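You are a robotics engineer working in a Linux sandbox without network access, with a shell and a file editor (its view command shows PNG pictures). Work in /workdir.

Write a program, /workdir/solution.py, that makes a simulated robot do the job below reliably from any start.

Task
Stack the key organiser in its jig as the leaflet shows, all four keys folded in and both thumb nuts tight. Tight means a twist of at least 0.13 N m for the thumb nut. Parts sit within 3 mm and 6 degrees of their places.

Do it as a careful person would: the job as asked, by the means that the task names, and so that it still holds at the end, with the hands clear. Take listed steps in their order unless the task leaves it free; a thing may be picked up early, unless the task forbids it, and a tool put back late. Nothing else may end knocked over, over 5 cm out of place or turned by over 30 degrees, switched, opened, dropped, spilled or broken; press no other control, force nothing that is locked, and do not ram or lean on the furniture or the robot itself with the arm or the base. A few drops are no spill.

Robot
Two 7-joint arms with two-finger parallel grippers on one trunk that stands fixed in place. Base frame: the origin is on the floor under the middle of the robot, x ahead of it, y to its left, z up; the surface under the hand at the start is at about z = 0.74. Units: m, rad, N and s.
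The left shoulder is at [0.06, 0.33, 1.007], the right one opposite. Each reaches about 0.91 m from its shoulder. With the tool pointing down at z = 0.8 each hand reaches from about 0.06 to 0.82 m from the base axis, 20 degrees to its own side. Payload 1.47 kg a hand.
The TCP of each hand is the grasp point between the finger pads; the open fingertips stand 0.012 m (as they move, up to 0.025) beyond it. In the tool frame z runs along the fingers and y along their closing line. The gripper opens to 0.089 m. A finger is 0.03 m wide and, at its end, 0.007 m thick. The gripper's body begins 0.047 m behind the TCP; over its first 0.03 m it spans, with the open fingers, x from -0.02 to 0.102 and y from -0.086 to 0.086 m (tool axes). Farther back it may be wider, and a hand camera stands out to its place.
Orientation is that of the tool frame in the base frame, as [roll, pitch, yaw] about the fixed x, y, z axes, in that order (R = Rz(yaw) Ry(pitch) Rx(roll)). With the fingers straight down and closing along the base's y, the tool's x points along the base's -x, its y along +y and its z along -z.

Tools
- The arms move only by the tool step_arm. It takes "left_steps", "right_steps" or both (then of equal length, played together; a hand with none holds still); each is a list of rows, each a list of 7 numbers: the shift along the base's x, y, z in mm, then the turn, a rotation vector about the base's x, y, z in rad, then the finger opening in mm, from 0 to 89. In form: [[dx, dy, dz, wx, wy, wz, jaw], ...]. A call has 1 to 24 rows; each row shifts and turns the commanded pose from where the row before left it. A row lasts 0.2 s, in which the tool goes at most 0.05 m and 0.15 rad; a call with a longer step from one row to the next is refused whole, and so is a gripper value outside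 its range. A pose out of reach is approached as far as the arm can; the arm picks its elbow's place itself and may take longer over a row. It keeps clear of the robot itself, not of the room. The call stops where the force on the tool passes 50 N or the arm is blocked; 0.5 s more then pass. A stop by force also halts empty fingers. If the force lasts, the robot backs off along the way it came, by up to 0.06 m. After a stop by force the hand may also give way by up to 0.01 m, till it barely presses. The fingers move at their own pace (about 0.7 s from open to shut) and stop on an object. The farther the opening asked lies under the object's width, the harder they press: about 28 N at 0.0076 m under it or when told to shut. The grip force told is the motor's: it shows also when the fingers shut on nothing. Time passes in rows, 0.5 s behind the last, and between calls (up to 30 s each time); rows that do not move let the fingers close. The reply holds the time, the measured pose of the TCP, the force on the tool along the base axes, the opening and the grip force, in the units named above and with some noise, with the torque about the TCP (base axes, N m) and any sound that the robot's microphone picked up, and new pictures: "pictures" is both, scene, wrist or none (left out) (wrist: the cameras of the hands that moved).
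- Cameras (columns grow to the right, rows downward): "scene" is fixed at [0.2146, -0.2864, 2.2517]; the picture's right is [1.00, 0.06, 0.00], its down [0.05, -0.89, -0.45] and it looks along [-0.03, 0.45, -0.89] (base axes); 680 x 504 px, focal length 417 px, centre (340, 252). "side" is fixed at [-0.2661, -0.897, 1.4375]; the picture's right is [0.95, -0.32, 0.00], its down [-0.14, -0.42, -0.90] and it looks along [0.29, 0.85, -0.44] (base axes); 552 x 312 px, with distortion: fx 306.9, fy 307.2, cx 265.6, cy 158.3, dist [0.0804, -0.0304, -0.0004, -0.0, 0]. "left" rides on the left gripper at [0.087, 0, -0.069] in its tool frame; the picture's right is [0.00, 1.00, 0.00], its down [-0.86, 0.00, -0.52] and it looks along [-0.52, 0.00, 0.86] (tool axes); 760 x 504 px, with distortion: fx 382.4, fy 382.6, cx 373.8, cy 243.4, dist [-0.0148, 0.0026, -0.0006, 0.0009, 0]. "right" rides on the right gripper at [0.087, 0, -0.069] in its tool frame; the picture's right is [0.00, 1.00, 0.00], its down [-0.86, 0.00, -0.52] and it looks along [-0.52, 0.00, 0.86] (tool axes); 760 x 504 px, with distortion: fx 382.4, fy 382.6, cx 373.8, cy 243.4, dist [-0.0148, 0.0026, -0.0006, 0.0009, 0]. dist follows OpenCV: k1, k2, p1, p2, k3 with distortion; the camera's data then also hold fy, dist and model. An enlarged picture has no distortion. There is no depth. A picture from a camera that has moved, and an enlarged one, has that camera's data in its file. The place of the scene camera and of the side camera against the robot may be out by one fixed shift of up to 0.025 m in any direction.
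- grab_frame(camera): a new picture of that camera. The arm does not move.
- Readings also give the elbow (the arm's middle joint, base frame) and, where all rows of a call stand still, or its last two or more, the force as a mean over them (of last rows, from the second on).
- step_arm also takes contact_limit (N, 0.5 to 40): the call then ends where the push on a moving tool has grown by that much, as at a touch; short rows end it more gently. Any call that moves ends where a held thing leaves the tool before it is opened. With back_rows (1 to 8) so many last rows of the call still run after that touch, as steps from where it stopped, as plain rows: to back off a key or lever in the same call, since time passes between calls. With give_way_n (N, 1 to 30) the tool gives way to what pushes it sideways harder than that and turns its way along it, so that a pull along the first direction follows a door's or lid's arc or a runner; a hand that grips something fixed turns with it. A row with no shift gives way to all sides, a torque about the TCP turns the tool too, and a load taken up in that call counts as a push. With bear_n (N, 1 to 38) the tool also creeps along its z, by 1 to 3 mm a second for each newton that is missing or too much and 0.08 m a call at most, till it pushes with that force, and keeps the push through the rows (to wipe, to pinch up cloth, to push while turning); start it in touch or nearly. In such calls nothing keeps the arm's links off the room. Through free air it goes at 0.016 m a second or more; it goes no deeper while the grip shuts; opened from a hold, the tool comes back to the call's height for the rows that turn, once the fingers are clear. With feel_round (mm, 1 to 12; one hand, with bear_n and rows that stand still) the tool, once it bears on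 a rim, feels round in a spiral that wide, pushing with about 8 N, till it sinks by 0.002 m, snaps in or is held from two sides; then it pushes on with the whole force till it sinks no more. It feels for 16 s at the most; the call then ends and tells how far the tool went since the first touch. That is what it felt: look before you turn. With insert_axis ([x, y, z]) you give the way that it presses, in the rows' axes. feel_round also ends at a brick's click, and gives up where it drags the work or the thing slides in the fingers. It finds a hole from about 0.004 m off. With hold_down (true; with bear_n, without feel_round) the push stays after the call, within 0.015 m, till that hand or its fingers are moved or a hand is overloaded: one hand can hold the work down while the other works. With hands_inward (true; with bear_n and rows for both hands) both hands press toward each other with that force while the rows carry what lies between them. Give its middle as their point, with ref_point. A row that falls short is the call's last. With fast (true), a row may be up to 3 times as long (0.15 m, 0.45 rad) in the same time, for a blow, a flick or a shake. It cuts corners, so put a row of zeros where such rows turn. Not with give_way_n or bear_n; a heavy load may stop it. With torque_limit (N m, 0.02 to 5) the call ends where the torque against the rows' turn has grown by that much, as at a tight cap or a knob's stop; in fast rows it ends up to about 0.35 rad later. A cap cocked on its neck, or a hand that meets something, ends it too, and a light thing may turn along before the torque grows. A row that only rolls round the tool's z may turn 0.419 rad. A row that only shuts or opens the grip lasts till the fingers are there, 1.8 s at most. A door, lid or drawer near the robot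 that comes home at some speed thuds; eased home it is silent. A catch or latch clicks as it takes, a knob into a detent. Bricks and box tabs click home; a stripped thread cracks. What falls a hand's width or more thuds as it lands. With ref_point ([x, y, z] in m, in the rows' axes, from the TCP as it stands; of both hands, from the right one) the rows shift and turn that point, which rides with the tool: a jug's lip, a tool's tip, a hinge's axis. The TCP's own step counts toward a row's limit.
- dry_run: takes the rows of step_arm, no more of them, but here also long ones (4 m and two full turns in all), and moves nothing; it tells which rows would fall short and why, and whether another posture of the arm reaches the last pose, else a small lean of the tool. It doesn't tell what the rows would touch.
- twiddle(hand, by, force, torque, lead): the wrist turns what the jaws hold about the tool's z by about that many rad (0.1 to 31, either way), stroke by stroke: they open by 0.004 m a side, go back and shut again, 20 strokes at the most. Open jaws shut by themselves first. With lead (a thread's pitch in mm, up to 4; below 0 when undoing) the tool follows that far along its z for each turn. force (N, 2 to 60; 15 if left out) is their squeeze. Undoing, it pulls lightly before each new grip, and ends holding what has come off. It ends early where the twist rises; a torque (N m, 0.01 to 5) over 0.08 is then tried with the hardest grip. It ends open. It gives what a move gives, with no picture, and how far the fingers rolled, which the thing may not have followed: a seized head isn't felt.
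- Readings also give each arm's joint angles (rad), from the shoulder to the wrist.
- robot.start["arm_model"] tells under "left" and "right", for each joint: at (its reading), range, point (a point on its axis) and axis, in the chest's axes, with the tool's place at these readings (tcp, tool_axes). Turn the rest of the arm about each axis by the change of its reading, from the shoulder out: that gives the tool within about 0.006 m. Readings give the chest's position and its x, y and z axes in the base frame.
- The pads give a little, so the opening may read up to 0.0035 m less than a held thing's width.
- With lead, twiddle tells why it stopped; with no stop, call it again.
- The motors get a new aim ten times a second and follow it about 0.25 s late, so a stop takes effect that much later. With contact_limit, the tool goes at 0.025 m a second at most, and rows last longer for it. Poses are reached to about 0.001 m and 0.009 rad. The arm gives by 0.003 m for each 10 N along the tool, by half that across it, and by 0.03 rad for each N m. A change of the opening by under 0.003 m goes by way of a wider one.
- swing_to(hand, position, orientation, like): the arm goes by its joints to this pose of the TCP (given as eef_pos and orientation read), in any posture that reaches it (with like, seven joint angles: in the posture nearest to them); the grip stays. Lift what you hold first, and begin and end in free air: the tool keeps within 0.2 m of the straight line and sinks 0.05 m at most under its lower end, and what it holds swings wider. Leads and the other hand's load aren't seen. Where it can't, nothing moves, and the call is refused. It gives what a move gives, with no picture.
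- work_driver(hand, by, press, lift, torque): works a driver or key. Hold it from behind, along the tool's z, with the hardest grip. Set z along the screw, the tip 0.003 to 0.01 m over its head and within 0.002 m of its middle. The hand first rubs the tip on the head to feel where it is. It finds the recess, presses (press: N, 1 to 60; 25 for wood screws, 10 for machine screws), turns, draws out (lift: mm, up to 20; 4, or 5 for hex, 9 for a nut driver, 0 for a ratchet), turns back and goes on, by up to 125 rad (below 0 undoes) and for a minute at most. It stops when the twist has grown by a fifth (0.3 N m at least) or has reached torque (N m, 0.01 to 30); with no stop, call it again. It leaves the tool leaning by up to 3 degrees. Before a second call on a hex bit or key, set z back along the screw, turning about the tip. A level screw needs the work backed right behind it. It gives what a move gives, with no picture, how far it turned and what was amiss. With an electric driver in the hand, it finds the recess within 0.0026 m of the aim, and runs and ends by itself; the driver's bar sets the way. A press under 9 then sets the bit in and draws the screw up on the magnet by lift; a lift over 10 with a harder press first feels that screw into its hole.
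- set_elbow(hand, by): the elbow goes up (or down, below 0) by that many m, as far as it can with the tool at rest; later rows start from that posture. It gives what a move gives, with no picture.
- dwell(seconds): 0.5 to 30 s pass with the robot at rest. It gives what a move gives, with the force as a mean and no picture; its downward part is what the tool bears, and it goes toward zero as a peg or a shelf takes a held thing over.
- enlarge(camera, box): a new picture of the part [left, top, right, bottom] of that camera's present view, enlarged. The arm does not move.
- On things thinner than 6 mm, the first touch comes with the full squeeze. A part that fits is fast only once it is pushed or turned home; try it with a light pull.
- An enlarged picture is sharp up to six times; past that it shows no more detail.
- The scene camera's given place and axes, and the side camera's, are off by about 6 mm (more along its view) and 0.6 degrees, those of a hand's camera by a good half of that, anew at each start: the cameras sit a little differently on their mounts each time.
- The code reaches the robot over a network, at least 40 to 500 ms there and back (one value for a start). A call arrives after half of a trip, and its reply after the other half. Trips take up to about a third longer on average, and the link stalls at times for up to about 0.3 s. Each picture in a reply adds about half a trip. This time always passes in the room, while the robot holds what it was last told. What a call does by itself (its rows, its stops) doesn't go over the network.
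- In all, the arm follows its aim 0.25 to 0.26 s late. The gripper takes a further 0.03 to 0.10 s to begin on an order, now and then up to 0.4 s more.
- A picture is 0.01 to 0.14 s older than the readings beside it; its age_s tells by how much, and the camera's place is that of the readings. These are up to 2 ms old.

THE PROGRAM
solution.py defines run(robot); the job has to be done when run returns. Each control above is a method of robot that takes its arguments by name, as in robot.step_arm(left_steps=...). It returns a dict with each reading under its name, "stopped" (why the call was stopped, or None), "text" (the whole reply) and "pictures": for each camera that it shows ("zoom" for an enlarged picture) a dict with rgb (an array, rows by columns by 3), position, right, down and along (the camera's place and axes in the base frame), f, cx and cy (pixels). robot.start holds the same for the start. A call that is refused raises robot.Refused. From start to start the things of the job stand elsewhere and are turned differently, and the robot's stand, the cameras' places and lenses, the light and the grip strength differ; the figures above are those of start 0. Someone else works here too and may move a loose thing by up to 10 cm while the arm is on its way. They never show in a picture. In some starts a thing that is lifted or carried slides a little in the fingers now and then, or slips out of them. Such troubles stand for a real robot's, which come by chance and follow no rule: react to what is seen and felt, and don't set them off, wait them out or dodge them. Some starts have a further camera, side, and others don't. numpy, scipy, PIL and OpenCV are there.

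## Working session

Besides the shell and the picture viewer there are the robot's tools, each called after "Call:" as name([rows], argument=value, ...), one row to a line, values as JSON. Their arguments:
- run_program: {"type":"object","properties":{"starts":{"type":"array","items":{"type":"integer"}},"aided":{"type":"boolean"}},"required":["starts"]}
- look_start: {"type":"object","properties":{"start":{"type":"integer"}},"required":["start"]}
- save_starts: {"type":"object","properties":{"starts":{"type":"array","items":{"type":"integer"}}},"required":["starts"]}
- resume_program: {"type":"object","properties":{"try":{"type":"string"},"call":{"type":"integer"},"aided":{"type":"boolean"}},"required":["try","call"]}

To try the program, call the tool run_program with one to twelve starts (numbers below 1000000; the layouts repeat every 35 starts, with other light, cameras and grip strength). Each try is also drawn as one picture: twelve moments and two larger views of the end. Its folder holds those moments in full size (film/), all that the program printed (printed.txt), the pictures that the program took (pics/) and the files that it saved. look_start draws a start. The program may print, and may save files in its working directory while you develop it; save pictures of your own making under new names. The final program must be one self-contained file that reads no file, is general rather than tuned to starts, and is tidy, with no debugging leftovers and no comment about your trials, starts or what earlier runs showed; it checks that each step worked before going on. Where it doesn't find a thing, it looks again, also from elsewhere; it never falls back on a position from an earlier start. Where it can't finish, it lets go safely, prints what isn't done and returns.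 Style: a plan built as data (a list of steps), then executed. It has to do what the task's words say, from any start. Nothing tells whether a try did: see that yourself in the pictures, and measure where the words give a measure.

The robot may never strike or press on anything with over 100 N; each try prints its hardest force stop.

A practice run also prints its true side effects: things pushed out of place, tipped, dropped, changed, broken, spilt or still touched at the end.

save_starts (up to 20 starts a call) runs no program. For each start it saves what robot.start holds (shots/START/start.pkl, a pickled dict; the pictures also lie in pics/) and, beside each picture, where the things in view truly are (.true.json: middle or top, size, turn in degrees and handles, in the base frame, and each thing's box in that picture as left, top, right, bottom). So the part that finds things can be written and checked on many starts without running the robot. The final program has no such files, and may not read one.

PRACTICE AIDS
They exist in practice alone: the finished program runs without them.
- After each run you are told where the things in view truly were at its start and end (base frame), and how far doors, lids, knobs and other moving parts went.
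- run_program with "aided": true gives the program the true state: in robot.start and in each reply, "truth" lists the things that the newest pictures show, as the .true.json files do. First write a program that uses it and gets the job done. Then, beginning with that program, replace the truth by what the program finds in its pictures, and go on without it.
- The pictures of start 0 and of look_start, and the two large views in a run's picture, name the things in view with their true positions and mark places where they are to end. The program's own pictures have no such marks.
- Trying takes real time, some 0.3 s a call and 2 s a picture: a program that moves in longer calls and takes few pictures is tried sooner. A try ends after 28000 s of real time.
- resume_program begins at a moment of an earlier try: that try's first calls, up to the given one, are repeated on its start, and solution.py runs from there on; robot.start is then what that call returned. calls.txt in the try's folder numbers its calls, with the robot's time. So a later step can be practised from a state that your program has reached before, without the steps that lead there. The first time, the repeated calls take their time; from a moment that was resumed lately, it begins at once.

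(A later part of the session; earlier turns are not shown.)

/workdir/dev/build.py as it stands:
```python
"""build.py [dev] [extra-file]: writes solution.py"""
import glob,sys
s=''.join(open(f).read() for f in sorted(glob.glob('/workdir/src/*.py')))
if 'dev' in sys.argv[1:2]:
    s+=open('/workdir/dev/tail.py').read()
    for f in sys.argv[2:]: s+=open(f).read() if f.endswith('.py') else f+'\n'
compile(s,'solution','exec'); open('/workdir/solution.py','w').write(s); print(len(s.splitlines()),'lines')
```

Call:
run_program(starts=[238,223,236,224,218,229], aided=true)

```text
start 238: the program ran to its end; ended at 905 s after 278 calls; force stops 0; side effects: none; picture: runs/035_start238/film.png
truly, at the start (base frame, m): red key middle [0.634, 0.273, 0.758], turned -87.0 degrees; blue key middle [0.726, 0.278, 0.758], turned -87.0 degrees; yellow key middle [0.589, 0.27, 0.758], turned -87.0 degrees; green key middle [0.68, 0.276, 0.758], turned -87.0 degrees; white spacer middle [0.68, -0.11, 0.757], turned -90.0 degrees; white spacer middle [0.68, -0.17, 0.757], turned -90.0 degrees; orange top bar middle [0.736, -0.14, 0.758], turned -90.0 degrees; thumb nut middle [0.588, -0.059, 0.745], turned 98.0 degrees; thumb nut middle [0.657, -0.252, 0.745], turned 55.0 degrees; ribbed beech board middle [0.657, 0.274, 0.748], turned -87.0 degrees; camera middle [0.605, -0.355, 0.781], turned -90.0 degrees; bottom bar middle [0.68, 0.065, 0.768], turned -90.0 degrees; ribbed beech board middle [0.67, -0.14, 0.748], turned -90.0 degrees
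truly, at the end (base frame, m): red key middle [0.68, 0.094, 0.761], turned -90.0 degrees; blue key middle [0.68, 0.036, 0.761], turned 91.0 degrees; yellow key middle [0.68, 0.094, 0.769], turned -89.0 degrees; green key middle [0.68, 0.036, 0.769], turned 90.0 degrees; orange top bar middle [0.68, 0.065, 0.773], turned -90.0 degrees; thumb nut middle [0.68, 0.11, 0.78], turned 95.0 degrees; thumb nut middle [0.68, 0.02, 0.78], turned 59.0 degrees; recorder middle [0.625, -0.665, 0.767], turned -90.0 degrees; camera middle [0.605, -0.355, 0.781], turned -90.0 degrees; blue plug middle [0.72, -0.452, 0.746], turned 0.0 degrees; white plug middle [0.755, -0.427, 0.746], turned 0.0 degrees; ribbed beech board middle [0.657, 0.274, 0.748], turned -87.0 degrees; yellow plug middle [0.79, -0.407, 0.746], turned 0.0 degrees
0.4] tilt 0 z 784.6 gap 26.8 F[-0.7, 0.0, -0.5] in set_jaw
  442 on_post [-0.4  0.4  3. ] h0 s0
  446 straddle l [-0.  -0.   4.3] s0.1
  474 twiddle 7.994  s0.1
  477 straddle l [-0.1 -0.1  3.8] s0.1
  513 twiddle 7.994  s0.1
  516 straddle l [0.1 0.2 3.5] s0.1
  544 twiddle 7.994  s0.5
  546 straddle l [0.4 0.1 3.4] s0.2
  581 twiddle 7.994  s0.3
  583 straddle l [ 0.3 -0.3  4. ] s0.1
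  617 twiddle 5.672 the twist at the wrist rose to the torque asked for s0.6
  621 on_post [0.5 0.5 0. ] h0 s0
  621 screw True torque 0.06
  643 approach c4.1 [ 657.2 -252.3  740. ] h90 s0
    650 HELD thumb nut true-est [-0.4  0.5 -0.2] inhand [0.7 0.  0.1] tilt 1 z 759.2 gap 17.3 F[0.5, 0.8, -0.1] in move
  650 pick r thumb nut c4.1 direct slant12 held[-3.5  0.   4.4] gap17.3 roll58 tw0.3
    655 HELD thumb nut true-est [0.1 0.5 0.2] inhand [ 0.1  0.5 -0.3] tilt 0 z 794.8 gap 17.3 F[0.5, -0.1, 0.0] in move
    656 HELD thumb nut true-est [ 0.  -0.2  0.1] inhand [-0.1 -0.2 -0.1] tilt 0 z 794.9 gap 17.3 F[0.7, 0.2, 0.3] in look
  656 see_held [-3.5  0.   4.4] h-180 s12
    658 HELD thumb nut true-est [-0.1 -0.3  0.4] inhand [-0.1 -0.3 -0.4] tilt 0 z 791.6 gap 17.3 F[0.1, 0.3, -0.5] in move
    659 HELD thumb nut true-est [-0.8  0.4 -0.1] inhand [ 0.9 -0.  -0.1] tilt 0 z 791.1 gap 17.3 F[-0.3, -0.1, 0.2] in home_in
    661 HELD thumb nut true-est [ 0.1 -0.4  0.3] inhand [-0.4 -0.3 -0.3] tilt 0 z 784.7 gap 16.8 F[0.2, 0.5, 0.0] in lower
  661 insert True [0.2 0.1 4.4] F[0.2, 0.5, 0.0]
    662 HELD thumb nut true-est [ 0.1 -0.4  0.3] inhand [-0.4 -0.3 -0.3] tilt 0 z 784.7 gap 26.7 F[0.3, 0.1, -0.7] in set_jaw
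  665 on_post [ 0.  -0.4  5. ] h0 s0
  676 straddle r [0.3 0.6 3.7] s0.2
  697 twiddle 7.994  s0.1
  699 straddle r [-0.6 -0.1  3.7] s0.1
  734 twiddle 7.994  s0.5
  736 straddle r [-0.4 -0.2  4.4] s0.2
  772 twiddle 7.994  s0.6
  774 straddle r [-0.2 -0.2  3.7] s0.3
  801 twiddle 7.994  s0.5
  806 straddle r [-0.1 -0.1  3.9] s0.2
  838 twiddle 5.149 the twist at the wrist rose to the torque asked for s0.5
  842 on_post [-0.3 -0.5  0. ] h0 s0
  842 screw True torque 0.06
  846 straddle r [0.  0.1 4.2] s0.2
  861 twiddle 0.89 the twist at the wrist rose to the torque asked for s0.2
  865 on_post [ 0.  -0.5  0. ] h0 s0
  865 screw True torque 0.2
  882 straddle l [ 0.3 -0.2  3.6] s0.1
  897 twiddle 0.96 the twist at the wrist rose to the torque asked for s0.2
  901 on_post [0.5 0.3 0. ] h0 s0
  901 screw True torque 0.2
The key organiser is stacked and both nuts are tight.

start 223: the program ran to its end; ended at 988 s after 310 calls; force stops 0; side effects: none; picture: runs/035_start223/film.png
truly, at the start (base frame, m): red key middle [0.636, 0.239, 0.758], turned -101.0 degrees; blue key middle [0.726, 0.222, 0.758], turned -101.0 degrees; yellow key middle [0.591, 0.248, 0.758], turned -101.0 degrees; green key middle [0.681, 0.23, 0.758], turned -101.0 degrees; white spacer middle [0.68, -0.11, 0.757], turned -90.0 degrees; white spacer middle [0.68, -0.17, 0.757], turned -90.0 degrees; orange top bar middle [0.736, -0.14, 0.758], turned -90.0 degrees; thumb nut middle [0.798, -0.204, 0.745], turned 6.0 degrees; thumb nut middle [0.518, -0.007, 0.745], turned 176.0 degrees; ribbed beech board middle [0.67, -0.14, 0.748], turned -90.0 degrees; camera middle [0.605, -0.355, 0.781], turned -90.0 degrees; ribbed beech board middle [0.659, 0.235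, 0.748], turned -101.0 degrees; bottom bar middle [0.68, 0.065, 0.768], turned -90.0 degrees; microphone middle [0.77, -0.285, 0.82], turned -90.0 degrees
truly, at the end (base frame, m): red key middle [0.68, 0.094, 0.761], turned -89.0 degrees; blue key middle [0.68, 0.036, 0.761], turned 88.0 degrees; yellow key middle [0.68, 0.094, 0.769], turned -89.0 degrees; green key middle [0.68, 0.036, 0.769], turned 89.0 degrees; white spacer middle [0.68, 0.11, 0.765], turned -128.0 degrees; white spacer middle [0.68, 0.02, 0.765], turned -117.0 degrees; orange top bar middle [0.68, 0.065, 0.773], turned -90.0 degrees; thumb nut middle [0.68, 0.02, 0.78], turned 3.0 degrees; thumb nut middle [0.68, 0.11, 0.78], turned 161.0 degrees; recorder middle [0.625, -0.665, 0.767], turned -90.0 degrees; camera middle [0.605, -0.355, 0.781], turned -90.0 degrees; blue plug middle [0.72, -0.452, 0.746], turned 0.0 degrees; white plug middle [0.755, -0.427, 0.746], turned 0.0 degrees; yellow plug middle [0.79, -0.407, 0.746], turned 0.0 degrees
.2 4.2] s0.2
  646 twiddle 7.994  s0.5
  653 straddle l [-0.7  0.1  3.4] s0.1
  678 twiddle 4.573 the twist at the wrist rose to the torque asked for s0.4
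  682 on_post [ 0.5 -0.5  0. ] h-0 s0
  682 screw True torque 0.06
  712 approach c12.4 [ 798.  -203.8  740. ] h90 s0
    720 HELD thumb nut true-est [-0.   0.1 -0.1] inhand [0.1 0.  0.1] tilt 2 z 759.1 gap 16.8 F[-0.9, 0.0, -0.8] in move
  720 pick r thumb nut c12.4 direct slant18 held[-1.6  0.   6.9] gap16.8 roll70 tw0.1
    725 HELD thumb nut true-est [-0.6  0.1  0.7] inhand [ 0.2 -0.4 -0.9] tilt 1 z 795.3 gap 16.8 F[0.1, -0.4, 0.6] in move
    727 HELD thumb nut true-est [0.1 0.3 0.6] inhand [-0.1  0.3 -0.6] tilt 1 z 794.4 gap 16.8 F[-0.2, -0.5, -0.5] in move
    728 HELD thumb nut true-est [-0.2  0.3  0.1] inhand [ 0.2  0.1 -0.2] tilt 1 z 794.9 gap 16.8 F[-0.4, -0.3, 0.0] in look
  728 see_held [-1.7  0.   6.9] h-180 s19
    730 HELD thumb nut true-est [-0.3  0.4  0.4] inhand [ 0.3  0.1 -0.5] tilt 1 z 791.6 gap 16.8 F[0.3, 0.0, -0.5] in move
    731 HELD thumb nut true-est [-0.2  0.3  0.5] inhand [ 0.2  0.1 -0.6] tilt 1 z 791.5 gap 16.8 F[0.3, 0.0, -0.8] in home_in
    732 HELD thumb nut true-est [-0.8  0.2  0.8] inhand [ 0.4 -0.4 -1. ] tilt 1 z 791.2 gap 16.8 F[-0.8, 0.1, 0.7] in home_in
  734 YAW blu88
    734 HELD thumb nut true-est [-0.7 -0.1  0.4] inhand [ 0.3 -0.5 -0.5] tilt 1 z 784.6 gap 16.8 F[0.7, -0.2, -0.2] in lower
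  734 insert True [-0.1  0.1  4.3] F[0.7, -0.2, -0.2]
    735 HELD thumb nut true-est [1.5 0.4 0.7] inhand [-1.1  1.3 -0.4] tilt 0 z 784.3 gap 26.7 F[-0.3, 0.0, 0.5] in set_jaw
  738 on_post [ 0.4 -0.4  4. ] h-0 s7
  744 straddle r [-0.2 -0.1  4.2] s0.4
  764 twiddle 7.994  s0.1
  764 YAW red90 yel90 gre88
  767 straddle r [0.3 0.5 3.6] s0.4
  802 twiddle 7.994  s0.1
  805 straddle r [-0.5  0.4  3.6] s0.2
  840 twiddle 7.994  s0.2
  848 straddle r [-0.5  0.1  3.5] s0.5
  876 twiddle 7.994  s0.7
  878 straddle r [-0.4 -0.2  4.1] s0.1
  912 twiddle 5.341 the twist at the wrist rose to the torque asked for s0.3
  916 on_post [-0.5 -0.5  0. ] h-0 s0
  916 screw True torque 0.06
  923 straddle r [0.3 0.4 4.3] s0.1
  937 twiddle 0.89 the twist at the wrist rose to the torque asked for s0.2
  942 on_post [ 0.2 -0.5  0. ] h-0 s0
  942 screw True torque 0.2
  964 straddle l [-0.2  0.3  4.1] s0.2
  978 twiddle 0.89 the twist at the wrist rose to the torque asked for s0.1
  982 on_post [0.5 0.3 0. ] h-0 s0
  982 screw True torque 0.2
The key organiser is stacked and both nuts are tight.

start 236: the program ran to its end; ended at 2198 s after 835 calls; force stops 0; side effects: none; picture: runs/035_start236/film.png
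truly, at the start (base frame, m): red key middle [0.643, 0.195, 0.758], turned -93.0 degrees; blue key middle [0.734, 0.19, 0.758], turned -93.0 degrees; yellow key middle [0.597, 0.198, 0.758], turned -93.0 degrees; green key middle [0.688, 0.193, 0.758], turned -93.0 degrees; white spacer middle [0.677, -0.163, 0.757], turned -91.0 degrees; white spacer middle [0.676, -0.223, 0.757], turned -91.0 degrees; orange top bar middle [0.732, -0.194, 0.758], turned -91.0 degrees; thumb nut middle [0.88, -0.191, 0.745], turned -18.0 degrees; thumb nut middle [0.597, -0.189, 0.753], turned 165.0 degrees; ribbed beech board middle [0.665, 0.194, 0.748], turned -93.0 degrees; ribbed beech board middle [0.666, -0.193, 0.748], turned -91.0 degrees; camera middle [0.655, -0.405, 0.781], turned -90.0 degrees; bottom bar middle [0.73, 0.015, 0.768], turned -90.0 degrees
truly, at the end (base frame, m): red key middle [0.73, 0.044, 0.761], turned -89.0 degrees; blue key middle [0.73, -0.014, 0.761], turned 90.0 degrees; yellow key middle [0.73, 0.044, 0.769], turned -89.0 degrees; green key middle [0.731, -0.014, 0.769], turned 87.0 degrees; white spacer middle [0.729, 0.059, 0.765], turned -143.0 degrees; white spacer middle [0.73, -0.03, 0.765], turned -137.0 degrees; orange top bar middle [0.73, 0.015, 0.773], turned -90.0 degrees; thumb nut middle [0.884, -0.182, 0.745], turned -24.0 degrees; thumb nut middle [0.73, 0.06, 0.78], turned -169.0 degrees; camera middle [0.655, -0.405, 0.781], turned -90.0 degrees; blue plug middle [0.77, -0.502, 0.746], turned 0.0 degrees; white plug middle [0.805, -0.477, 0.746], turned 0.0 degrees
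85  740]
  1206 drag r thumb nut from [ 882.5 -186.6  740. ] h90 s0
  1238 approach c119.0 [ 881.8 -186.2  740. ] h90 s0
  1298 find_parts [730.1  14.9 740. ] h90 s0 | thu[ 881 -185  740]
  1298 drag r thumb nut from [ 881.8 -186.2  740. ] h90 s0
  1327 approach c118.9 [ 880.9 -185.7  740. ] h90 s0
  1355 unwind r twist 0.46 err 0.2
  1383 unwind r twist 0.34 err 0.2
  1391 unwind r twist 0.41 err 0.3
  1392 find_parts [730.1  14.9 740. ] h90 s0 | thu[ 881 -186  740]
  1392 drag r thumb nut from [ 880.9 -185.7  740. ] h90 s0
  1416 approach c118.8 [ 879.4 -185.6  740. ] h90 s0
  1474 find_parts [730.1  14.9 740. ] h90 s0 | thu[ 880 -184  740]
  1474 drag r thumb nut from [ 879.4 -185.6  740. ] h90 s0
  1507 approach c119.0 [ 881.1 -184.1  740. ] h90 s0
  1561 find_parts [730.1  14.9 740. ] h90 s0 | thu[ 879 -183  740]
  1561 drag r thumb nut from [ 881.1 -184.1  740. ] h90 s0
  1594 approach c118.8 [ 879.2 -184.2  740. ] h90 s0
  1643 unwind r twist 0.35 err 0.3
  1650 unwind r twist 0.43 err 0.6
  1651 find_parts [730.1  14.9 740. ] h90 s0 | thu[ 879 -184  740]
  1651 drag r thumb nut from [ 879.2 -184.2  740. ] h90 s0
  1672 approach c119.0 [ 880.8 -183.7  740. ] h90 s0
  1738 find_parts [730.1  14.9 740. ] h90 s0 | thu[ 879 -183  740]
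  1738 drag r thumb nut from [ 880.8 -183.7  740. ] h90 s0
  1773 approach c118.9 [ 880.  -183.3  740. ] h90 s0
  1825 unwind r twist 0.06 err 0.4
  1833 find_parts [730.1  14.9 740. ] h90 s0 | thu[ 879 -182  740]
  1833 drag r thumb nut from [ 880.  -183.3  740. ] h90 s0
  1862 approach c118.8 [ 878.9 -182.7  740. ] h90 s0
  1874 home_in [-0.3 -0.9]
  1924 find_parts [730.1  14.9 740. ] h90 s0 | thu[ 879 -183  740]
  1924 drag r thumb nut from [ 878.9 -182.7  740. ] h90 s0
  1946 approach c118.8 [ 879.4 -182.4  740. ] h90 s0
  1998 unwind r twist 0.03 err 0.1
  2002 find_parts [730.1  14.9 740. ] h90 s0 | thu[ 880 -182  740]
  2002 drag r thumb nut from [ 879.4 -182.4  740. ] h90 s0
  2033 approach c119.0 [ 880.6 -182.4  740. ] h90 s0
  2086 find_parts [730.1  14.9 740. ] h90 s0 | thu[ 882 -181  740]
  2086 drag r thumb nut from [ 880.6 -182.4  740. ] h90 s0
  2116 approach c119.3 [ 882.5 -181.6  740. ] h90 s0
  2170 unwind r twist 0.36 err 0.2
  2177 unwind r twist 0.44 err 0.3
  2178 find_parts [730.1  14.9 740. ] h90 s0 | thu[ 882 -182  740]
  2178 drag r thumb nut from [ 882.5 -181.6  740. ] h90 s0
  2198 unwind r twist 0.86 err 0.3
Not done: run a nut down the right post; tighten the right nut; tighten the left nut.

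start 224: the program ran to its end; ended at 952 s after 342 calls; force stops 0; side effects: none; picture: runs/035_start224/film.png
truly, at the start (base frame, m): red key middle [0.613, 0.154, 0.758], turned -111.0 degrees; blue key middle [0.699, 0.121, 0.758], turned -111.0 degrees; yellow key middle [0.57, 0.17, 0.758], turned -111.0 degrees; green key middle [0.656, 0.137, 0.758], turned -111.0 degrees; white spacer middle [0.605, -0.189, 0.757], turned -90.0 degrees; white spacer middle [0.606, -0.249, 0.757], turned -90.0 degrees; orange top bar middle [0.662, -0.218, 0.758], turned -90.0 degrees; thumb nut middle [0.562, -0.325, 0.745], turned 129.0 degrees; thumb nut middle [0.724, -0.043, 0.745], turned 3.0 degrees; ribbed beech board middle [0.596, -0.219, 0.748], turned -90.0 degrees; camera middle [0.605, -0.455, 0.781], turned -90.0 degrees; ribbed beech board middle [0.634, 0.145, 0.748], turned -111.0 degrees; microphone middle [0.77, -0.385, 0.82], turned -90.0 degrees; bottom bar middle [0.68, -0.035, 0.768], turned -90.0 degrees; blue plug middle [0.72, -0.552, 0.746], turned 0.0 degrees
truly, at the end (base frame, m): red key middle [0.68, -0.006, 0.761], turned -89.0 degrees; blue key middle [0.68, -0.064, 0.761], turned 91.0 degrees; yellow key middle [0.68, -0.006, 0.769], turned -90.0 degrees; green key middle [0.68, -0.064, 0.769], turned 89.0 degrees; white spacer middle [0.68, 0.01, 0.765], turned -5.0 degrees; white spacer middle [0.68, -0.08, 0.765], turned -75.0 degrees; orange top bar middle [0.68, -0.035, 0.773], turned -90.0 degrees; thumb nut middle [0.68, 0.01, 0.78], turned 134.0 degrees; thumb nut middle [0.68, -0.08, 0.78], turned -26.0 degrees; camera middle [0.605, -0.455, 0.781], turned -90.0 degrees; recorder middle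 [0.625, -0.765, 0.767], turned -90.0 degrees; blue plug middle [0.72, -0.552, 0.746], turned 0.0 degrees; white plug middle [0.755, -0.527, 0.746], turned 0.0 degrees; yellow plug middle [0.79, -0.507, 0.746], turned 0.0 degrees; microphone middle [0.77, -0.385, 0.82], turned -90.0 degrees; ribbed beech board middle [0.596, -0.219, 0.748], turned -90.0 degrees
1] s0.3
  518 twiddle 7.994  s0.2
  521 straddle r [0.5 0.1 4.4] s0.4
  556 twiddle 7.994  s0.3
  559 straddle r [-0.8 -0.6  3.4] s0.3
  587 twiddle 7.994  s0.2
  587 YAW gre90
  590 straddle r [0.3 0.8 3.9] s0.2
  626 twiddle 7.994  s0.5
  635 straddle r [ 0.3 -0.7  3.4] s0.4
  668 twiddle 5.48 the twist at the wrist rose to the torque asked for s0.4
  671 on_post [-0.5  0.2  0. ] h0 s0
  671 screw True torque 0.06
    688 HELD thumb nut true-est [-0.3  0.4  0.3] inhand [-0.3 -0.4 -0.3] tilt 0 z 760.7 gap 18.1 F[-0.6, -0.5, -0.6] in move
    689 HELD thumb nut true-est [-0.3  0.4  0.3] inhand [-0.3 -0.4 -0.3] tilt 0 z 760.7 gap 18.1 F[-0.2, 0.1, -0.6] in settle
  689 pick r thumb nut c0.6 direct slant2 held[-0.3  0.   0.9] gap18.1 roll203 tw0.0
    692 HELD thumb nut true-est [-0.   0.3  0.4] inhand [ 0.  -0.3 -0.4] tilt 0 z 796.6 gap 18.1 F[-0.8, -0.1, 0.3] in move
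    693 HELD thumb nut true-est [-0.2  0.2  0.1] inhand [-0.2 -0.2 -0.1] tilt 0 z 796.9 gap 18.1 F[-0.2, 0.0, -0.3] in settle
    694 HELD thumb nut true-est [-0.2  0.2  0.1] inhand [-0.2 -0.2 -0.1] tilt 0 z 796.9 gap 18.1 F[-0.1, 0.3, 0.1] in look
  694 see_held [-0.4  0.   0.9] h180 s2
    696 HELD thumb nut true-est [-0.8  0.3 -0.5] inhand [-0.8 -0.3  0.5] tilt 0 z 791.5 gap 18.1 F[0.5, 0.6, -0.5] in move
    697 HELD thumb nut true-est [0.  0.3 0.2] inhand [ 0.  -0.3 -0.2] tilt 0 z 784.8 gap 18.1 F[0.8, 0.9, -0.1] in lower
  697 insert True [-0.2  0.1  4.5] F[0.8, 0.9, -0.1]
    698 HELD thumb nut true-est [0.4 0.4 0.2] inhand [ 0.4 -0.4 -0.2] tilt 0 z 784.8 gap 26.6 F[0.9, -0.2, -0.5] in set_jaw
  701 on_post [0. 0. 3.] h0 s10
  707 straddle r [-0.3 -0.4  3.6] s0.2
  736 twiddle 7.994  s0.2
  737 straddle r [0.3 0.1 4.3] s0.2
  773 twiddle 7.994  s0.5
  776 straddle r [-0.1 -0.1  3.8] s0.4
  804 twiddle 7.994  s0.5
  809 straddle r [0.1 0.4 3.7] s0.1
  842 twiddle 7.994  s0.7
  845 straddle r [-0.3 -0.3  2.8] s0.0
  879 twiddle 5.725 the twist at the wrist rose to the torque asked for s0.2
  883 on_post [ 0.2 -0.   0. ] h0 s0
  883 screw True torque 0.06
  890 straddle r [ 0.4 -0.1  4.1] s0.3
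  904 twiddle 0.716 the twist at the wrist rose to the torque asked for s0.1
  908 on_post [-0.  -0.2  0. ] h0 s0
  908 screw True torque 0.2
  924 home_in [-0.6 -0.4]
  925 straddle r [-0.5  0.   3.8] s0.0
  939 twiddle 0.593 the twist at the wrist rose to the torque asked for s0.2
  943 on_post [-0.5 -0.2  0. ] h0 s0
  943 screw True torque 0.2
The key organiser is stacked and both nuts are tight.

start 218: the program ran to its end; ended at 1921 s after 661 calls; force stops 0; side effects: none; picture: runs/035_start218/film.png
truly, at the start (base frame, m): red key middle [0.638, 0.165, 0.758], turned -82.0 degrees; blue key middle [0.729, 0.177, 0.758], turned -82.0 degrees; yellow key middle [0.593, 0.159, 0.758], turned -82.0 degrees; green key middle [0.684, 0.171, 0.758], turned -82.0 degrees; white spacer middle [0.672, -0.158, 0.757], turned -85.0 degrees; white spacer middle [0.677, -0.217, 0.757], turned -85.0 degrees; orange top bar middle [0.73, -0.183, 0.758], turned -85.0 degrees; thumb nut middle [0.797, -0.087, 0.745], turned -87.0 degrees; thumb nut middle [0.575, -0.152, 0.753], turned 1.0 degrees; ribbed beech board middle [0.665, -0.188, 0.748], turned -85.0 degrees; ribbed beech board middle [0.661, 0.168, 0.748], turned -82.0 degrees; camera middle [0.655, -0.405, 0.781], turned -90.0 degrees; bottom bar middle [0.73, 0.015, 0.768], turned -90.0 degrees
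truly, at the end (base frame, m): red key middle [0.73, 0.045, 0.761], turned -90.0 degrees; blue key middle [0.731, -0.014, 0.761], turned 85.0 degrees; yellow key middle [0.73, 0.045, 0.769], turned -89.0 degrees; green key middle [0.729, -0.014, 0.769], turned 90.0 degrees; white spacer middle [0.729, 0.061, 0.765], turned -145.0 degrees; white spacer middle [0.729, -0.03, 0.765], turned -139.0 degrees; orange top bar middle [0.795, -0.038, 0.742], turned -87.0 degrees; thumb nut middle [0.819, -0.09, 0.745], turned -67.0 degrees; thumb nut middle [0.575, -0.152, 0.753], turned 1.0 degrees; camera middle [0.655, -0.405, 0.781], turned -90.0 degrees; blue plug middle [0.77, -0.502, 0.746], turned 0.0 degrees; white plug middle [0.805, -0.477, 0.746], turned 0.0 degrees
 h91 s0
  1011 approach c86.0 [773.2 -91.9 740. ] h91 s0
  1070 find_parts [730.1  14.9 740. ] h90 s0 | thu[ 576 -152  748] top[ 799 -103  740] thu[819 -90 740]
  1070 drag r top bar from [773.2 -91.9 740. ] h91 s0
  1101 approach c139.3 [ 799.1 -103.6  740. ] h91 s0
  1161 find_parts [730.1  14.9 740. ] h90 s0 | thu[819 -90 740] top[779 -90 740] thu[ 576 -152  748]
  1161 drag r top bar from [ 799.1 -103.6  740. ] h91 s0
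  1199 approach c117.6 [778.7 -90.2 740. ] h90 s0
  1213 home_in [ 0.9 -0.2]
  1258 unwind r twist 0.41 err 0.4
  1259 find_parts [730.1  14.9 740. ] h90 s0 | thu[ 576 -152  748] thu[819 -90 740] top[ 787 -116  740]
  1259 drag r top bar from [778.7 -90.2 740. ] h90 s0
  1288 approach c119.5 [ 786.9 -116.   740. ] h90 s0
  1336 unwind r twist 0.35 err 0.2
  1340 unwind r twist 0.42 err 0.3
  1342 find_parts [730.1  14.9 740. ] h90 s0 | thu[ 576 -152  748] thu[819 -90 740] top[776 -92 740]
  1342 drag r top bar from [ 786.9 -116.   740. ] h90 s0
  1370 approach c92.6 [775.7 -92.7 740. ] h90 s0
  1400 unwind r twist 0.70 err 0.2
  1428 find_parts [730.1  14.9 740. ] h90 s0 | thu[819 -90 740] top[ 792 -115  740] thu[ 576 -152  748]
  1428 drag r top bar from [775.7 -92.7 740. ] h90 s0
  1472 approach c130.9 [ 791.6 -114.8  740. ] h90 s0
  1497 unwind r twist 0.44 err 0.3
  1526 find_parts [730.1  14.9 740. ] h90 s0 | thu[ 576 -152  748] thu[819 -90 740] top[775 -95 740]
  1526 drag r top bar from [ 791.6 -114.8  740. ] h90 s0
  1559 approach c80.0 [774.5 -95.3 740. ] h91 s0
  1576 home_in [0.5 0.4]
  1622 find_parts [730.1  14.9 740. ] h90 s0 | thu[ 576 -152  748] thu[819 -90 740] top[ 799 -107  740]
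  1622 drag r top bar from [774.5 -95.3 740. ] h91 s0
  1655 approach c141.5 [ 799.3 -107.5  740. ] h92 s0
  1707 find_parts [730.1  14.9 740. ] h90 s0 | thu[819 -90 740] top[781 -88 740] thu[ 576 -152  748]
  1707 drag r top bar from [ 799.3 -107.5  740. ] h92 s0
  1753 approach c129.7 [781.2 -87.4 740. ] h92 s0
  1801 unwind r twist 0.04 err 0.4
  1805 find_parts [730.1  14.9 740. ] h90 s0 | thu[ 576 -152  748] thu[819 -90 740] top[795 -63 740]
  1805 drag r top bar from [781.2 -87.4 740. ] h92 s0
  1837 approach c148.1 [794.9 -62.6 740. ] h93 s0
  1893 find_parts [730.1  14.9 740. ] h90 s0 | thu[ 576 -152  748] thu[819 -90 740] top[795 -38 740]
  1893 drag r top bar from [794.9 -62.6 740. ] h93 s0
Not done: put the top bar on both posts; run a nut down the left post; run a nut down the right post; tighten the right nut; tighten the left nut.

start 229: the program ran to its end; ended at 951 s after 356 calls; force stops 0; side effects: none; picture: runs/035_start229/film.png
truly, at the start (base frame, m): red key middle [0.604, 0.171, 0.758], turned -86.0 degrees; blue key middle [0.695, 0.177, 0.758], turned -86.0 degrees; yellow key middle [0.558, 0.168, 0.758], turned -86.0 degrees; green key middle [0.65, 0.174, 0.758], turned -86.0 degrees; white spacer middle [0.629, -0.183, 0.757], turned -86.0 degrees; white spacer middle [0.633, -0.243, 0.757], turned -86.0 degrees; orange top bar middle [0.687, -0.209, 0.758], turned -86.0 degrees; thumb nut middle [0.596, -0.054, 0.745], turned -34.0 degrees; thumb nut middle [0.734, -0.113, 0.745], turned 1.0 degrees; ribbed beech board middle [0.627, 0.172, 0.748], turned -86.0 degrees; ribbed beech board middle [0.621, -0.213, 0.748], turned -86.0 degrees; camera middle [0.605, -0.455, 0.781], turned -90.0 degrees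; bottom bar middle [0.68, -0.035, 0.768], turned -90.0 degrees
truly, at the end (base frame, m): red key middle [0.681, -0.005, 0.761], turned -88.0 degrees; blue key middle [0.68, -0.064, 0.761], turned 91.0 degrees; yellow key middle [0.68, -0.006, 0.769], turned -89.0 degrees; green key middle [0.68, -0.064, 0.769], turned 90.0 degrees; orange top bar middle [0.68, -0.035, 0.773], turned -89.0 degrees; thumb nut middle [0.68, 0.01, 0.78], turned -61.0 degrees; thumb nut middle [0.68, -0.08, 0.78], turned -25.0 degrees; camera middle [0.605, -0.455, 0.781], turned -90.0 degrees; recorder middle [0.625, -0.765, 0.767], turned -90.0 degrees; blue plug middle [0.72, -0.552, 0.746], turned 0.0 degrees; white plug middle [0.755, -0.527, 0.746], turned 0.0 degrees; yellow plug middle [0.79, -0.507, 0.746], turned 0.0 degrees; microphone middle [0.77, -0.385, 0.82], turned -90.0 degrees
post [-0.  -0.4  4. ] h-0 s0
  491 straddle r [-1.1  0.3  3.4] s0.1
  519 twiddle 7.994  s0.1
  522 straddle r [-0.2  0.1  4.4] s0.1
  557 twiddle 7.994  s0.4
  560 straddle r [1.3 0.5 3.8] s0.1
  588 twiddle 7.994  s0.4
  589 straddle r [-0.2  0.   4.3] s0.3
  624 twiddle 7.994  s0.4
  632 straddle r [-0.4 -0.   3.6] s0.1
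  657 twiddle 4.573 the twist at the wrist rose to the torque asked for s0.2
  661 on_post [-0.2 -0.2  0. ] h-0 s0
  661 screw True torque 0.06
    681 HELD thumb nut true-est [-0.  -0.5  0.8] inhand [-0.2  0.5 -0.8] tilt 1 z 759.2 gap 16.8 F[0.0, 0.6, 0.5] in move
  681 pick r thumb nut c0.1 direct slant2 held[-0.4  0.   1.2] gap16.8 roll178 tw0.1
    684 HELD thumb nut true-est [-0.6  0.3  0.7] inhand [-0.5 -0.5 -0.7] tilt 1 z 796.3 gap 16.8 F[-0.8, -0.3, -0.4] in move
    684 HELD thumb nut true-est [-0.6  0.3 -0.1] inhand [-0.5 -0.5  0.1] tilt 1 z 796.1 gap 16.8 F[-1.1, 0.0, -0.5] in look
  684 see_held [-0.7  0.   1.2] h180 s2
    686 HELD thumb nut true-est [-0.4 -0.1  0.5] inhand [-0.4  0.  -0.5] tilt 1 z 790.5 gap 16.8 F[0.7, -0.2, -0.5] in move
    687 HELD thumb nut true-est [ 0.5  0.1 -0.2] inhand [0.5 0.1 0.3] tilt 1 z 790.2 gap 16.8 F[-0.8, -0.5, 0.0] in home_in
    688 HELD thumb nut true-est [0.5 0.5 0.6] inhand [ 0.7 -0.3 -0.5] tilt 0 z 784.4 gap 16.8 F[-1.0, 1.0, 0.8] in lower
  688 insert True [-0.4 -0.5  4.1] F[-1.0, 1.0, 0.8]
    690 HELD thumb nut true-est [-0.7  0.8  0.6] inhand [-0.3 -1.  -0.6] tilt 0 z 784.4 gap 26.7 F[-0.3, 0.7, 0.3] in set_jaw
  692 on_post [0.  0.4 3. ] h-0 s7
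  702 home_in [ 0.3 -0.6]
  703 straddle r [ 0.8 -0.   4. ] s0.3
  731 twiddle 7.994  s0.3
  740 home_in [ 1.  -0.1]
  741 straddle r [-0.1  0.9  3.3] s0.4
  777 twiddle 7.994  s0.7
  785 home_in [0.1 0.7]
  785 straddle r [-0.8  1.8  3.4] s0.2
  813 twiddle 7.994  s0.3
  816 straddle r [0.4 0.5 3.8] s0.0
  850 twiddle 7.994  s0.9
  857 straddle r [0.3 0.  4. ] s0.3
  883 twiddle 4.573 the twist at the wrist rose to the torque asked for s0.5
  886 on_post [0.  0.5 0. ] h-0 s0
  886 screw True torque 0.06
  894 straddle r [ 1.6 -0.9  4. ] s0.2
  908 twiddle 0.89 the twist at the wrist rose to the torque asked for s0.3
  912 on_post [0. 0. 0.] h-0 s0
  912 screw True torque 0.2
  923 straddle r [0.4 0.3 3.5] s0.3
  938 twiddle 0.716 the twist at the wrist rose to the torque asked for s0.3
  942 on_post [ 0.3 -0.   0. ] h-0 s0
  942 screw True torque 0.2
  949 unwind r twist 0.49 err 0.0
The key organiser is stacked and both nuts are tight.
```

```bash
cd /workdir; cp dev/solution_034.py solution.py; awk '$1>=690 || /While|Not/' runs/035_start236/printed.txt | grep -v unwind | cut -c1-190 | head -60; echo ======; grep -n "top bar\|While\|top\[" runs/035_start218/printed.txt | cut -c1-220 | head -40
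```

```text
  swung red key 0.3 agree 0.63
  swung blue key -0.8 agree 0.76
  swung yellow key -0.5 agree 0.70
  swung green key -0.2 agree 0.73
  724 twiddle 7.994  s1.3
  724 YAW gre86
  727 straddle l [-0.3 -0.6  4.4] s1.2
  760 twiddle 5.306 the twist at the wrist rose to the torque asked for s1.2
  764 on_post [ 0.  -0.2  0. ] h0 s0
  764 screw True torque 0.06
  793 approach c40.9 [ 879.9 -191.1  740. ] h90 s0
While trying to run a nut down the right post: the thumb nut is not in the fingers.
    800 HELD thumb nut true-est [2.6 1.  0.1] inhand [2.4 0.4 1.2] tilt 0 z 744.9 gap 0.0 F[-0.4, -1.6, 5.4] in recover
    801 HELD thumb nut true-est [3.5 1.  0.3] inhand [3.2 0.9 1.5] tilt 0 z 744.7 gap 0.0 F[-0.7, -0.8, 3.7] in release
    803 HELD thumb nut true-est [6.4 0.9 2.5] inhand [6.4 2.4 0.7] tilt 0 z 742.5 gap 26.5 F[1.1, -0.3, 0.2] in set_jaw
  846 find_parts [730.1  14.9 740. ] h90 s0 | thu[ 880 -191  740]
  871 approach c78.5 [ 885.1 -190.6  740. ] h90 s0
  931 find_parts [730.1  14.9 740. ] h90 s0 | thu[ 886 -188  740]
  931 drag r thumb nut from [ 885.1 -190.6  740. ] h90 s0
  970 approach c81.8 [ 886.2 -189.1  740. ] h90 s0
  1035 find_parts [730.1  14.9 740. ] h90 s0 | thu[ 883 -186  740]
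  1035 drag r thumb nut from [ 886.2 -189.1  740. ] h90 s0
  1064 approach c119.4 [ 883.6 -186.7  740. ] h90 s0
  1125 find_parts [730.1  14.9 740. ] h90 s0 | thu[ 884 -187  740]
  1125 drag r thumb nut from [ 883.6 -186.7  740. ] h90 s0
  1149 approach c119.1 [ 882.5 -186.6  740. ] h90 s0
  1206 find_parts [730.1  14.9 740. ] h90 s0 | thu[ 882 -185  740]
  1206 drag r thumb nut from [ 882.5 -186.6  740. ] h90 s0
  1238 approach c119.0 [ 881.8 -186.2  740. ] h90 s0
  1298 find_parts [730.1  14.9 740. ] h90 s0 | thu[ 881 -185  740]
  1298 drag r thumb nut from [ 881.8 -186.2  740. ] h90 s0
  1327 approach c118.9 [ 880.9 -185.7  740. ] h90 s0
  1392 find_parts [730.1  14.9 740. ] h90 s0 | thu[ 881 -186  740]
  1392 drag r thumb nut from [ 880.9 -185.7  740. ] h90 s0
  1416 approach c118.8 [ 879.4 -185.6  740. ] h90 s0
  1474 find_parts [730.1  14.9 740. ] h90 s0 | thu[ 880 -184  740]
  1474 drag r thumb nut from [ 879.4 -185.6  740. ] h90 s0
  1507 approach c119.0 [ 881.1 -184.1  740. ] h90 s0
  1561 find_parts [730.1  14.9 740. ] h90 s0 | thu[ 879 -183  740]
  1561 drag r thumb nut from [ 881.1 -184.1  740. ] h90 s0
  1594 approach c118.8 [ 879.2 -184.2  740. ] h90 s0
  1651 find_parts [730.1  14.9 740. ] h90 s0 | thu[ 879 -184  740]
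  1651 drag r thumb nut from [ 879.2 -184.2  740. ] h90 s0
  1672 approach c119.0 [ 880.8 -183.7  740. ] h90 s0
  1738 find_parts [730.1  14.9 740. ] h90 s0 | thu[ 879 -183  740]
  1738 drag r thumb nut from [ 880.8 -183.7  740. ] h90 s0
  1773 approach c118.9 [ 880.  -183.3  740. ] h90 s0
  1833 find_parts [730.1  14.9 740. ] h90 s0 | thu[ 879 -182  740]
  1833 drag r thumb nut from [ 880.  -183.3  740. ] h90 s0
  1862 approach c118.8 [ 878.9 -182.7  740. ] h90 s0
  1874 home_in [-0.3 -0.9]
  1924 find_parts [730.1  14.9 740. ] h90 s0 | thu[ 879 -183  740]
  1924 drag r thumb nut from [ 878.9 -182.7  740. ] h90 s0
  1946 approach c118.8 [ 879.4 -182.4  740. ] h90 s0
  2002 find_parts [730.1  14.9 740. ] h90 s0 | thu[ 880 -182  740]
  2002 drag r thumb nut from [ 879.4 -182.4  740. ] h90 s0
  2033 approach c119.0 [ 880.6 -182.4  740. ] h90 s0
  2086 find_parts [730.1  14.9 740. ] h90 s0 | thu[ 882 -181  740]
  2086 drag r thumb nut from [ 880.6 -182.4  740. ] h90 s0
  2116 approach c119.3 [ 882.5 -181.6  740. ] h90 s0
======
2:  76 find_parts [730.1  14.9 740. ] h90 s0 | spa[ 672 -158  756] spa[ 677 -218  756] thu[797 -87 740] thu[ 576 -152  748] yel[590 174 756] blu[727 193 756] top[ 731 -183  756] gre[681 187 756] red[636 181 756]
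42:  424 pick r top bar c2.8 direct slant15 held[ 4.   0.  -2.8] gap22.0 roll97 tw0.1
44:    428 HELD top bar true-est [ 23.6 -31.2 -39.7] inhand [-41.3  22.3  30. ] tilt 8 z 797.7 gap 0.0 F[-0.1, 1.3, 0.8] in move
45:While trying to put the top bar on both posts: stopped in row 14 (right hand): the held thing left the tool; the commanded pose is now the measured one.
46:    429 HELD top bar true-est [ 22.7 -28.4 -40. ] inhand [-38.6  21.5  31.1] tilt 8 z 798.0 gap 0.0 F[-0.3, -0.6, -0.9] in recover
48:  477 find_parts [730.1  14.9 740. ] h90 s0 | thu[ 576 -152  748] thu[797 -87 740] top[756 -79 748]
58:  594 find_parts [730.1  14.9 740. ] h90 s0 | thu[797 -87 740] top[771 -87 740] thu[ 576 -152  748]
59:  594 drag r top bar from [752.7 -79.  748. ] h-96 s0
61:  692 find_parts [730.1  14.9 740. ] h90 s0 | thu[ 576 -152  748] thu[811 -88 740] top[ 791 -106  740]
62:  692 drag r top bar from [770.7 -87.4 740. ] h89 s0
64:  779 find_parts [730.1  14.9 740. ] h90 s0 | thu[ 576 -152  748] thu[812 -88 740] top[769 -91 740]
65:  779 drag r top bar from [ 791.5 -107.   740. ] h89 s0
68:  872 find_parts [730.1  14.9 740. ] h90 s0 | thu[812 -89 740] top[790 -74 740] thu[ 576 -152  748]
69:  872 drag r top bar from [769.6 -91.8 740. ] h91 s0
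72:  979 find_parts [730.1  14.9 740. ] h90 s0 | thu[812 -89 740] thu[ 576 -152  748] top[773 -92 740]
73:  979 drag r top bar from [789.3 -74.1 740. ] h91 s0
75:  1070 find_parts [730.1  14.9 740. ] h90 s0 | thu[ 576 -152  748] top[ 799 -103  740] thu[819 -90 740]
76:  1070 drag r top bar from [773.2 -91.9 740. ] h91 s0
78:  1161 find_parts [730.1  14.9 740. ] h90 s0 | thu[819 -90 740] top[779 -90 740] thu[ 576 -152  748]
79:  1161 drag r top bar from [ 799.1 -103.6  740. ] h91 s0
83:  1259 find_parts [730.1  14.9 740. ] h90 s0 | thu[ 576 -152  748] thu[819 -90 740] top[ 787 -116  740]
84:  1259 drag r top bar from [778.7 -90.2 740. ] h90 s0
88:  1342 find_parts [730.1  14.9 740. ] h90 s0 | thu[ 576 -152  748] thu[819 -90 740] top[776 -92 740]
89:  1342 drag r top bar from [ 786.9 -116.   740. ] h90 s0
92:  1428 find_parts [730.1  14.9 740. ] h90 s0 | thu[819 -90 740] top[ 792 -115  740] thu[ 576 -152  748]
93:  1428 drag r top bar from [775.7 -92.7 740. ] h90 s0
96:  1526 find_parts [730.1  14.9 740. ] h90 s0 | thu[ 576 -152  748] thu[819 -90 740] top[775 -95 740]
97:  1526 drag r top bar from [ 791.6 -114.8  740. ] h90 s0
100:  1622 find_parts [730.1  14.9 740. ] h90 s0 | thu[ 576 -152  748] thu[819 -90 740] top[ 799 -107  740]
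101:  1622 drag r top bar from [774.5 -95.3 740. ] h91 s0
103:  1707 find_parts [730.1  14.9 740. ] h90 s0 | thu[819 -90 740] top[781 -88 740] thu[ 576 -152  748]
104:  1707 drag r top bar from [ 799.3 -107.5  740. ] h92 s0
107:  1805 find_parts [730.1  14.9 740. ] h90 s0 | thu[ 576 -152  748] thu[819 -90 740] top[795 -63 740]
108:  1805 drag r top bar from [781.2 -87.4 740. ] h92 s0
110:  1893 find_parts [730.1  14.9 740. ] h90 s0 | thu[ 576 -152  748] thu[819 -90 740] top[795 -38 740]
111:  1893 drag r top bar from [794.9 -62.6 740. ] h93 s0
112:Not done: put the top bar on both posts; run a nut down the left post; run a nut down the right post; tighten the right nut; tighten the left nut.
```

```bash
cd /workdir; sed -n 40,62p runs/035_start218/printed.txt | cut -c1-200; ls runs/035_start218/s*.png | xargs -n1 basename | tr '\n' ' '; cat dev/mont.py dev/rp.py dev/resume.py; ls runs/035_start236/s*.png | xargs -n1 basename | sed -n 45,70p | tr '\n' ' '
```

```text
  swung yellow key -0.0 agree 0.69
  swung green key 0.6 agree 0.72
  424 pick r top bar c2.8 direct slant15 held[ 4.   0.  -2.8] gap22.0 roll97 tw0.1
  428 YAW blu85 gre83
    428 HELD top bar true-est [ 23.6 -31.2 -39.7] inhand [-41.3  22.3  30. ] tilt 8 z 797.7 gap 0.0 F[-0.1, 1.3, 0.8] in move
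While trying to put the top bar on both posts: stopped in row 14 (right hand): the held thing left the tool; the commanded pose is now the measured one.
    429 HELD top bar true-est [ 22.7 -28.4 -40. ] inhand [-38.6  21.5  31.1] tilt 8 z 798.0 gap 0.0 F[-0.3, -0.6, -0.9] in recover
  443 unwind r twist 0.74 err 0.0
  477 find_parts [730.1  14.9 740. ] h90 s0 | thu[ 576 -152  748] thu[797 -87 740] top[756 -79 748]
  swung yellow key 0.4 agree 0.69
  swung green key -7.5 agree 0.65
  517 home_in [ 0.8 -0.4]
  517 straddle r [0.3 1.  2. ] s3.3
  521 YAW gre90
  525 swing_back green key -7.5
  swung yellow key 0.2 agree 0.68
  swung green key -2.3 agree 0.67
  541 approach c113.0 [752.7 -79.  748. ] h-96 s0
  594 find_parts [730.1  14.9 740. ] h90 s0 | thu[797 -87 740] top[771 -87 740] thu[ 576 -152  748]
  594 drag r top bar from [752.7 -79.  748. ] h-96 s0
  635 approach c114.6 [770.7 -87.4 740. ] h89 s0
  692 find_parts [730.1  14.9 740. ] h90 s0 | thu[ 576 -152  748] thu[811 -88 740] top[ 791 -106  740]
  692 drag r top bar from [770.7 -87.4 740. ] h89 s0
s00_look_from.png s01_look_from.png s02_look_from.png s03_look_from.png s04_look_from.png s05_look_from.png s06_look_from.png s07_look_from.png s08_look_from.png s09_approach.png s100_look_from.png s101_look_from.png s102_look_from.png s103_approach.png s104_approach.png s105_look_from.png s106_look_from.png s107_look_from.png s108_look_from.png s109_approach.png s10_approach.png s110_approach.png s111_look_from.png s112_look_from.png s113_look_from.png s114_look_from.png s115_approach.png s116_approach.png s117_look_from.png s118_look_from.png s119_look_from.png s11_see_held.png s120_look_from.png s121_approach.png s122_approach.png s123_look_from.png s124_look_from.png s125_look_from.png s126_look_from.png s127_approach.png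 s128_approach.png s129_look_from.png s12_on_post.png s130_look_from.png s131_look_from.png s132_look_from.png s13_approach.png s14_approach.png s15_see_held.png s16_on_post.png s17_approach.png s18_approach.png s19_see_held.png s20_on_post.png s21_approach.png s22_approach.png s23_see_held.png s24_on_post.png s25_look_from.png s26_approach.png s27_approach.png s28_see_held.png s29_on_post.png s30_approach.png s31_approach.png s32_see_held.png s33_on_post.png s34_look_from.png s35_approach.png s36_approach.png s37_look_from.png s38_look_from.png s39_look_from.png s40_look_from.png s41_look_from.png s42_look_from.png s43_approach.png s44_approach.png s45_look_from.png s46_look_from.png s47_look_from.png s48_look_from.png s49_approach.png s50_approach.png s51_look_from.png s52_look_from.png s53_look_from.png s54_look_from.png s55_approach.png s56_approach.png s57_look_from.png s58_look_from.png s59_look_from.png s60_look_from.png s61_approach.png s62_approach.png s63_look_from.png s64_look_from.png s65_look_from.png s66_look_from.png s67_approach.png s68_approach.png s69_look_from.png s70_look_from.png s71_look_from.png s72_look_from.png s73_approach.png s74_approach.png s75_look_from.png s76_look_from.png s77_look_from.png s78_look_from.png s79_approach.png s80_approach.png s81_look_from.png s82_look_from.png s83_look_from.png s84_look_from.png s85_approach.png s86_approach.png s87_look_from.png s88_look_from.png s89_look_from.png s90_look_from.png s91_approach.png s92_approach.png s93_look_from.png s94_look_from.png s95_look_from.png s96_look_from.png s97_approach.png s98_approach.png s99_look_from.png import sys,cv2,numpy as np,os
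def mont(files,cols,out='/workdir/dev/v.png',w=760,h=504,label=True):
    ims=[]
    for f in files:
        im=cv2.imread(f) if isinstance(f,str) else f
        sc=min(w/im.shape[1],h/im.shape[0])
        im=cv2.resize(im,None,fx=sc,fy=sc,interpolation=cv2.INTER_AREA if sc<1 else cv2.INTER_CUBIC)
        c=np.zeros((h,w,3),np.uint8); c[:im.shape[0],:im.shape[1]]=im[:h,:w]
        if label and isinstance(f,str): cv2.putText(c,os.path.basename(f)[:-4],(4,16),0,0.55,(0,255,255),1,cv2.LINE_AA)
        ims.append(c)
    while len(ims)%cols: ims.append(np.zeros((h,w,3),np.uint8))
    cv2.imwrite(out,np.vstack([np.hstack(ims[i:i+cols]) for i in range(0,len(ims),cols)]))
if __name__=='__main__':
    cols=int(sys.argv[1]); w=int(sys.argv[2])
    mont(sys.argv[3:],cols,w=w,h=int(w*504/760))
"replay helpers"
import pickle,glob,sys,time,os,numpy as np,cv2
sys.path.insert(0,'/workdir/dev')
from mont import mont
np.set_printoptions(suppress=True,linewidth=220,precision=1)
exec(compile(''.join(open(f).read() for f in sorted(glob.glob('/workdir/src/*.py'))),'src','exec'),globals())
KIND={'red key':RED_KEY,'blue key':BLUE_KEY,'yellow key':YELLOW_KEY,'green key':GREEN_KEY,'white spacer':SPACER,'spacer':SPACER,'orange top bar':TOP_BAR,'top bar':TOP_BAR,'thumb nut':NUT,'lying':LYING_NUT}
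ALL=[RED_KEY,BLUE_KEY,YELLOW_KEY,GREEN_KEY,SPACER,SPACER,TOP_BAR,NUT,NUT]
def views(run):
    d=f'/workdir/runs/{run}'; L=pickle.load(open(d+'/log.pkl','rb')); lens={}
    for l in L: lens[l['side']]=Lens(l['mount'],l['grey'])
    V=[]
    for l in L:
        v=View(dict(l['pic'],rgb=cv2.imread(d+'/'+l['file'])[...,::-1]),l['pose'],l['gap'],lens[l['side']]); v.l=l; v.gap=l['gap']; v.side=l['side']; v.tag=l['tag']; V.append(v)
    for side in lens:
        if lens[side].grey is None:
            W=[v for v in V if v.side==side and v.l['jig'] is not None]; J=L[-1]['jig']
            J=calibrate(W,J,0.3 if len(lens)>1 else 10); L[-1]['jig']=J; lens[side].grey=np.mean([table_grey(v,J) for v in W if v.pose[2,3]>900],axis=0)
    return V,L[-1]['jig']
def stations(V): return [v for v in V if v.tag=='look_from' and v.l['jig'] is not None and v.pose[2,3]>900][:4]
def tpose(t):
    k=KIND[t['name']]; c=np.array(t['centre'])*1000
    P=shift(*c)@turn(z=t['yaw']*DEG)@shift(-15.7 if k.symmetry==1 else 0,0,-k.height/2)
    for z in (740,748,756,758.3,763.3,766.3,771.3):
        if abs(P[2,3]-z)<0.9: P[2,3]=z
    return P
def draw(v,edges,pose,im=None,col=(0,255,0),S=1):
    if im is None: im=cv2.resize(v.rgb.astype('u1')[...,::-1],None,fx=S,fy=S,interpolation=cv2.INTER_CUBIC)
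    px,n,seen=v.trace(edges,pose)
    for p in px[seen]: cv2.circle(im,tuple(((p+.5)*S-.5).round().astype(int)),0,col,-1)
    return im
def hmap(H):
    im=cv2.applyColorMap(np.clip(np.sqrt(np.maximum(H-740,0))*16,0,255).astype('u1').T.copy(),cv2.COLORMAP_TURBO); return im
class FakeRobot:
    class Refused(Exception): pass
    start={s+k:v for s,y in(('left',.2),('right',-.2)) for k,v in {'_eef_pos':[.4,y,1.0],'_orientation':[3.14,0,0],'_finger_gap':.089,'_joint angles':[0]*7}.items()}
"resume.py run:clock:first:last[,..] [extra code]: builds a dev solution that takes the plan up at step first"
import sys,pickle,subprocess
C={}
for spec in sys.argv[1].split(','):
    run,t,a,b=spec.split(':')
    L=pickle.load(open(f'/workdir/runs/{run}/log.pkl','rb')); lens={l['side']:(l['mount'].tolist(),l['grey'].tolist()) for l in L if l['grey'] is not None}
    C[float(t)]=(lens,L[-1]['jig'].tolist(),int(a),int(b))
code=f'''
def run(robot):
    C = {C}; lens, jig, a, b = C[min(C, key=lambda t: abs(t - robot.start['clock']))]
    job = Job(robot, [s.arguments[0] for s in PLAN[a:] if s.action is Job.stack])
    for h in job.hands:
        if h.side in lens: m, g = lens[h.side]; h.lens = Lens(np.array(m), np.array(g))
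        h.jaw = min(max(h.gap, 27), 89)
    job.bench = Bench(np.array(jig))
    job.bench.stacked = [Part(s.arguments[0], job.seat(*s.arguments[1:]), job.seat(*s.arguments[1:])) for s in PLAN[:a] if s.action is Job.stack]
    job.busy = sorted(job.hands, key=lambda h: h.pose[2, 3])[:1]
    job.recover(); job.survey()
    PREP(job)
    for step in PLAN[a:b]:
        if not carry_out(job, step): print('FAILED', step.text); break
    job.withdraw()
def PREP(job): pass
'''
subprocess.run(['python3','/workdir/dev/build.py','dev',code]+sys.argv[2:])
s131_approach.png s132_look_from.png s133_look_from.png s134_look_from.png s135_look_from.png s136_approach.png s137_approach.png s138_look_from.png s139_look_from.png s13_approach.png s140_look_from.png s141_look_from.png s14_approach.png s15_approach.png s16_approach.png s17_see_held.png s18_on_post.png s19_approach.png s20_approach.png s21_see_held.png s22_on_post.png s23_approach.png s24_approach.png s25_see_held.png s26_on_post.png s27_look_from.png 
```

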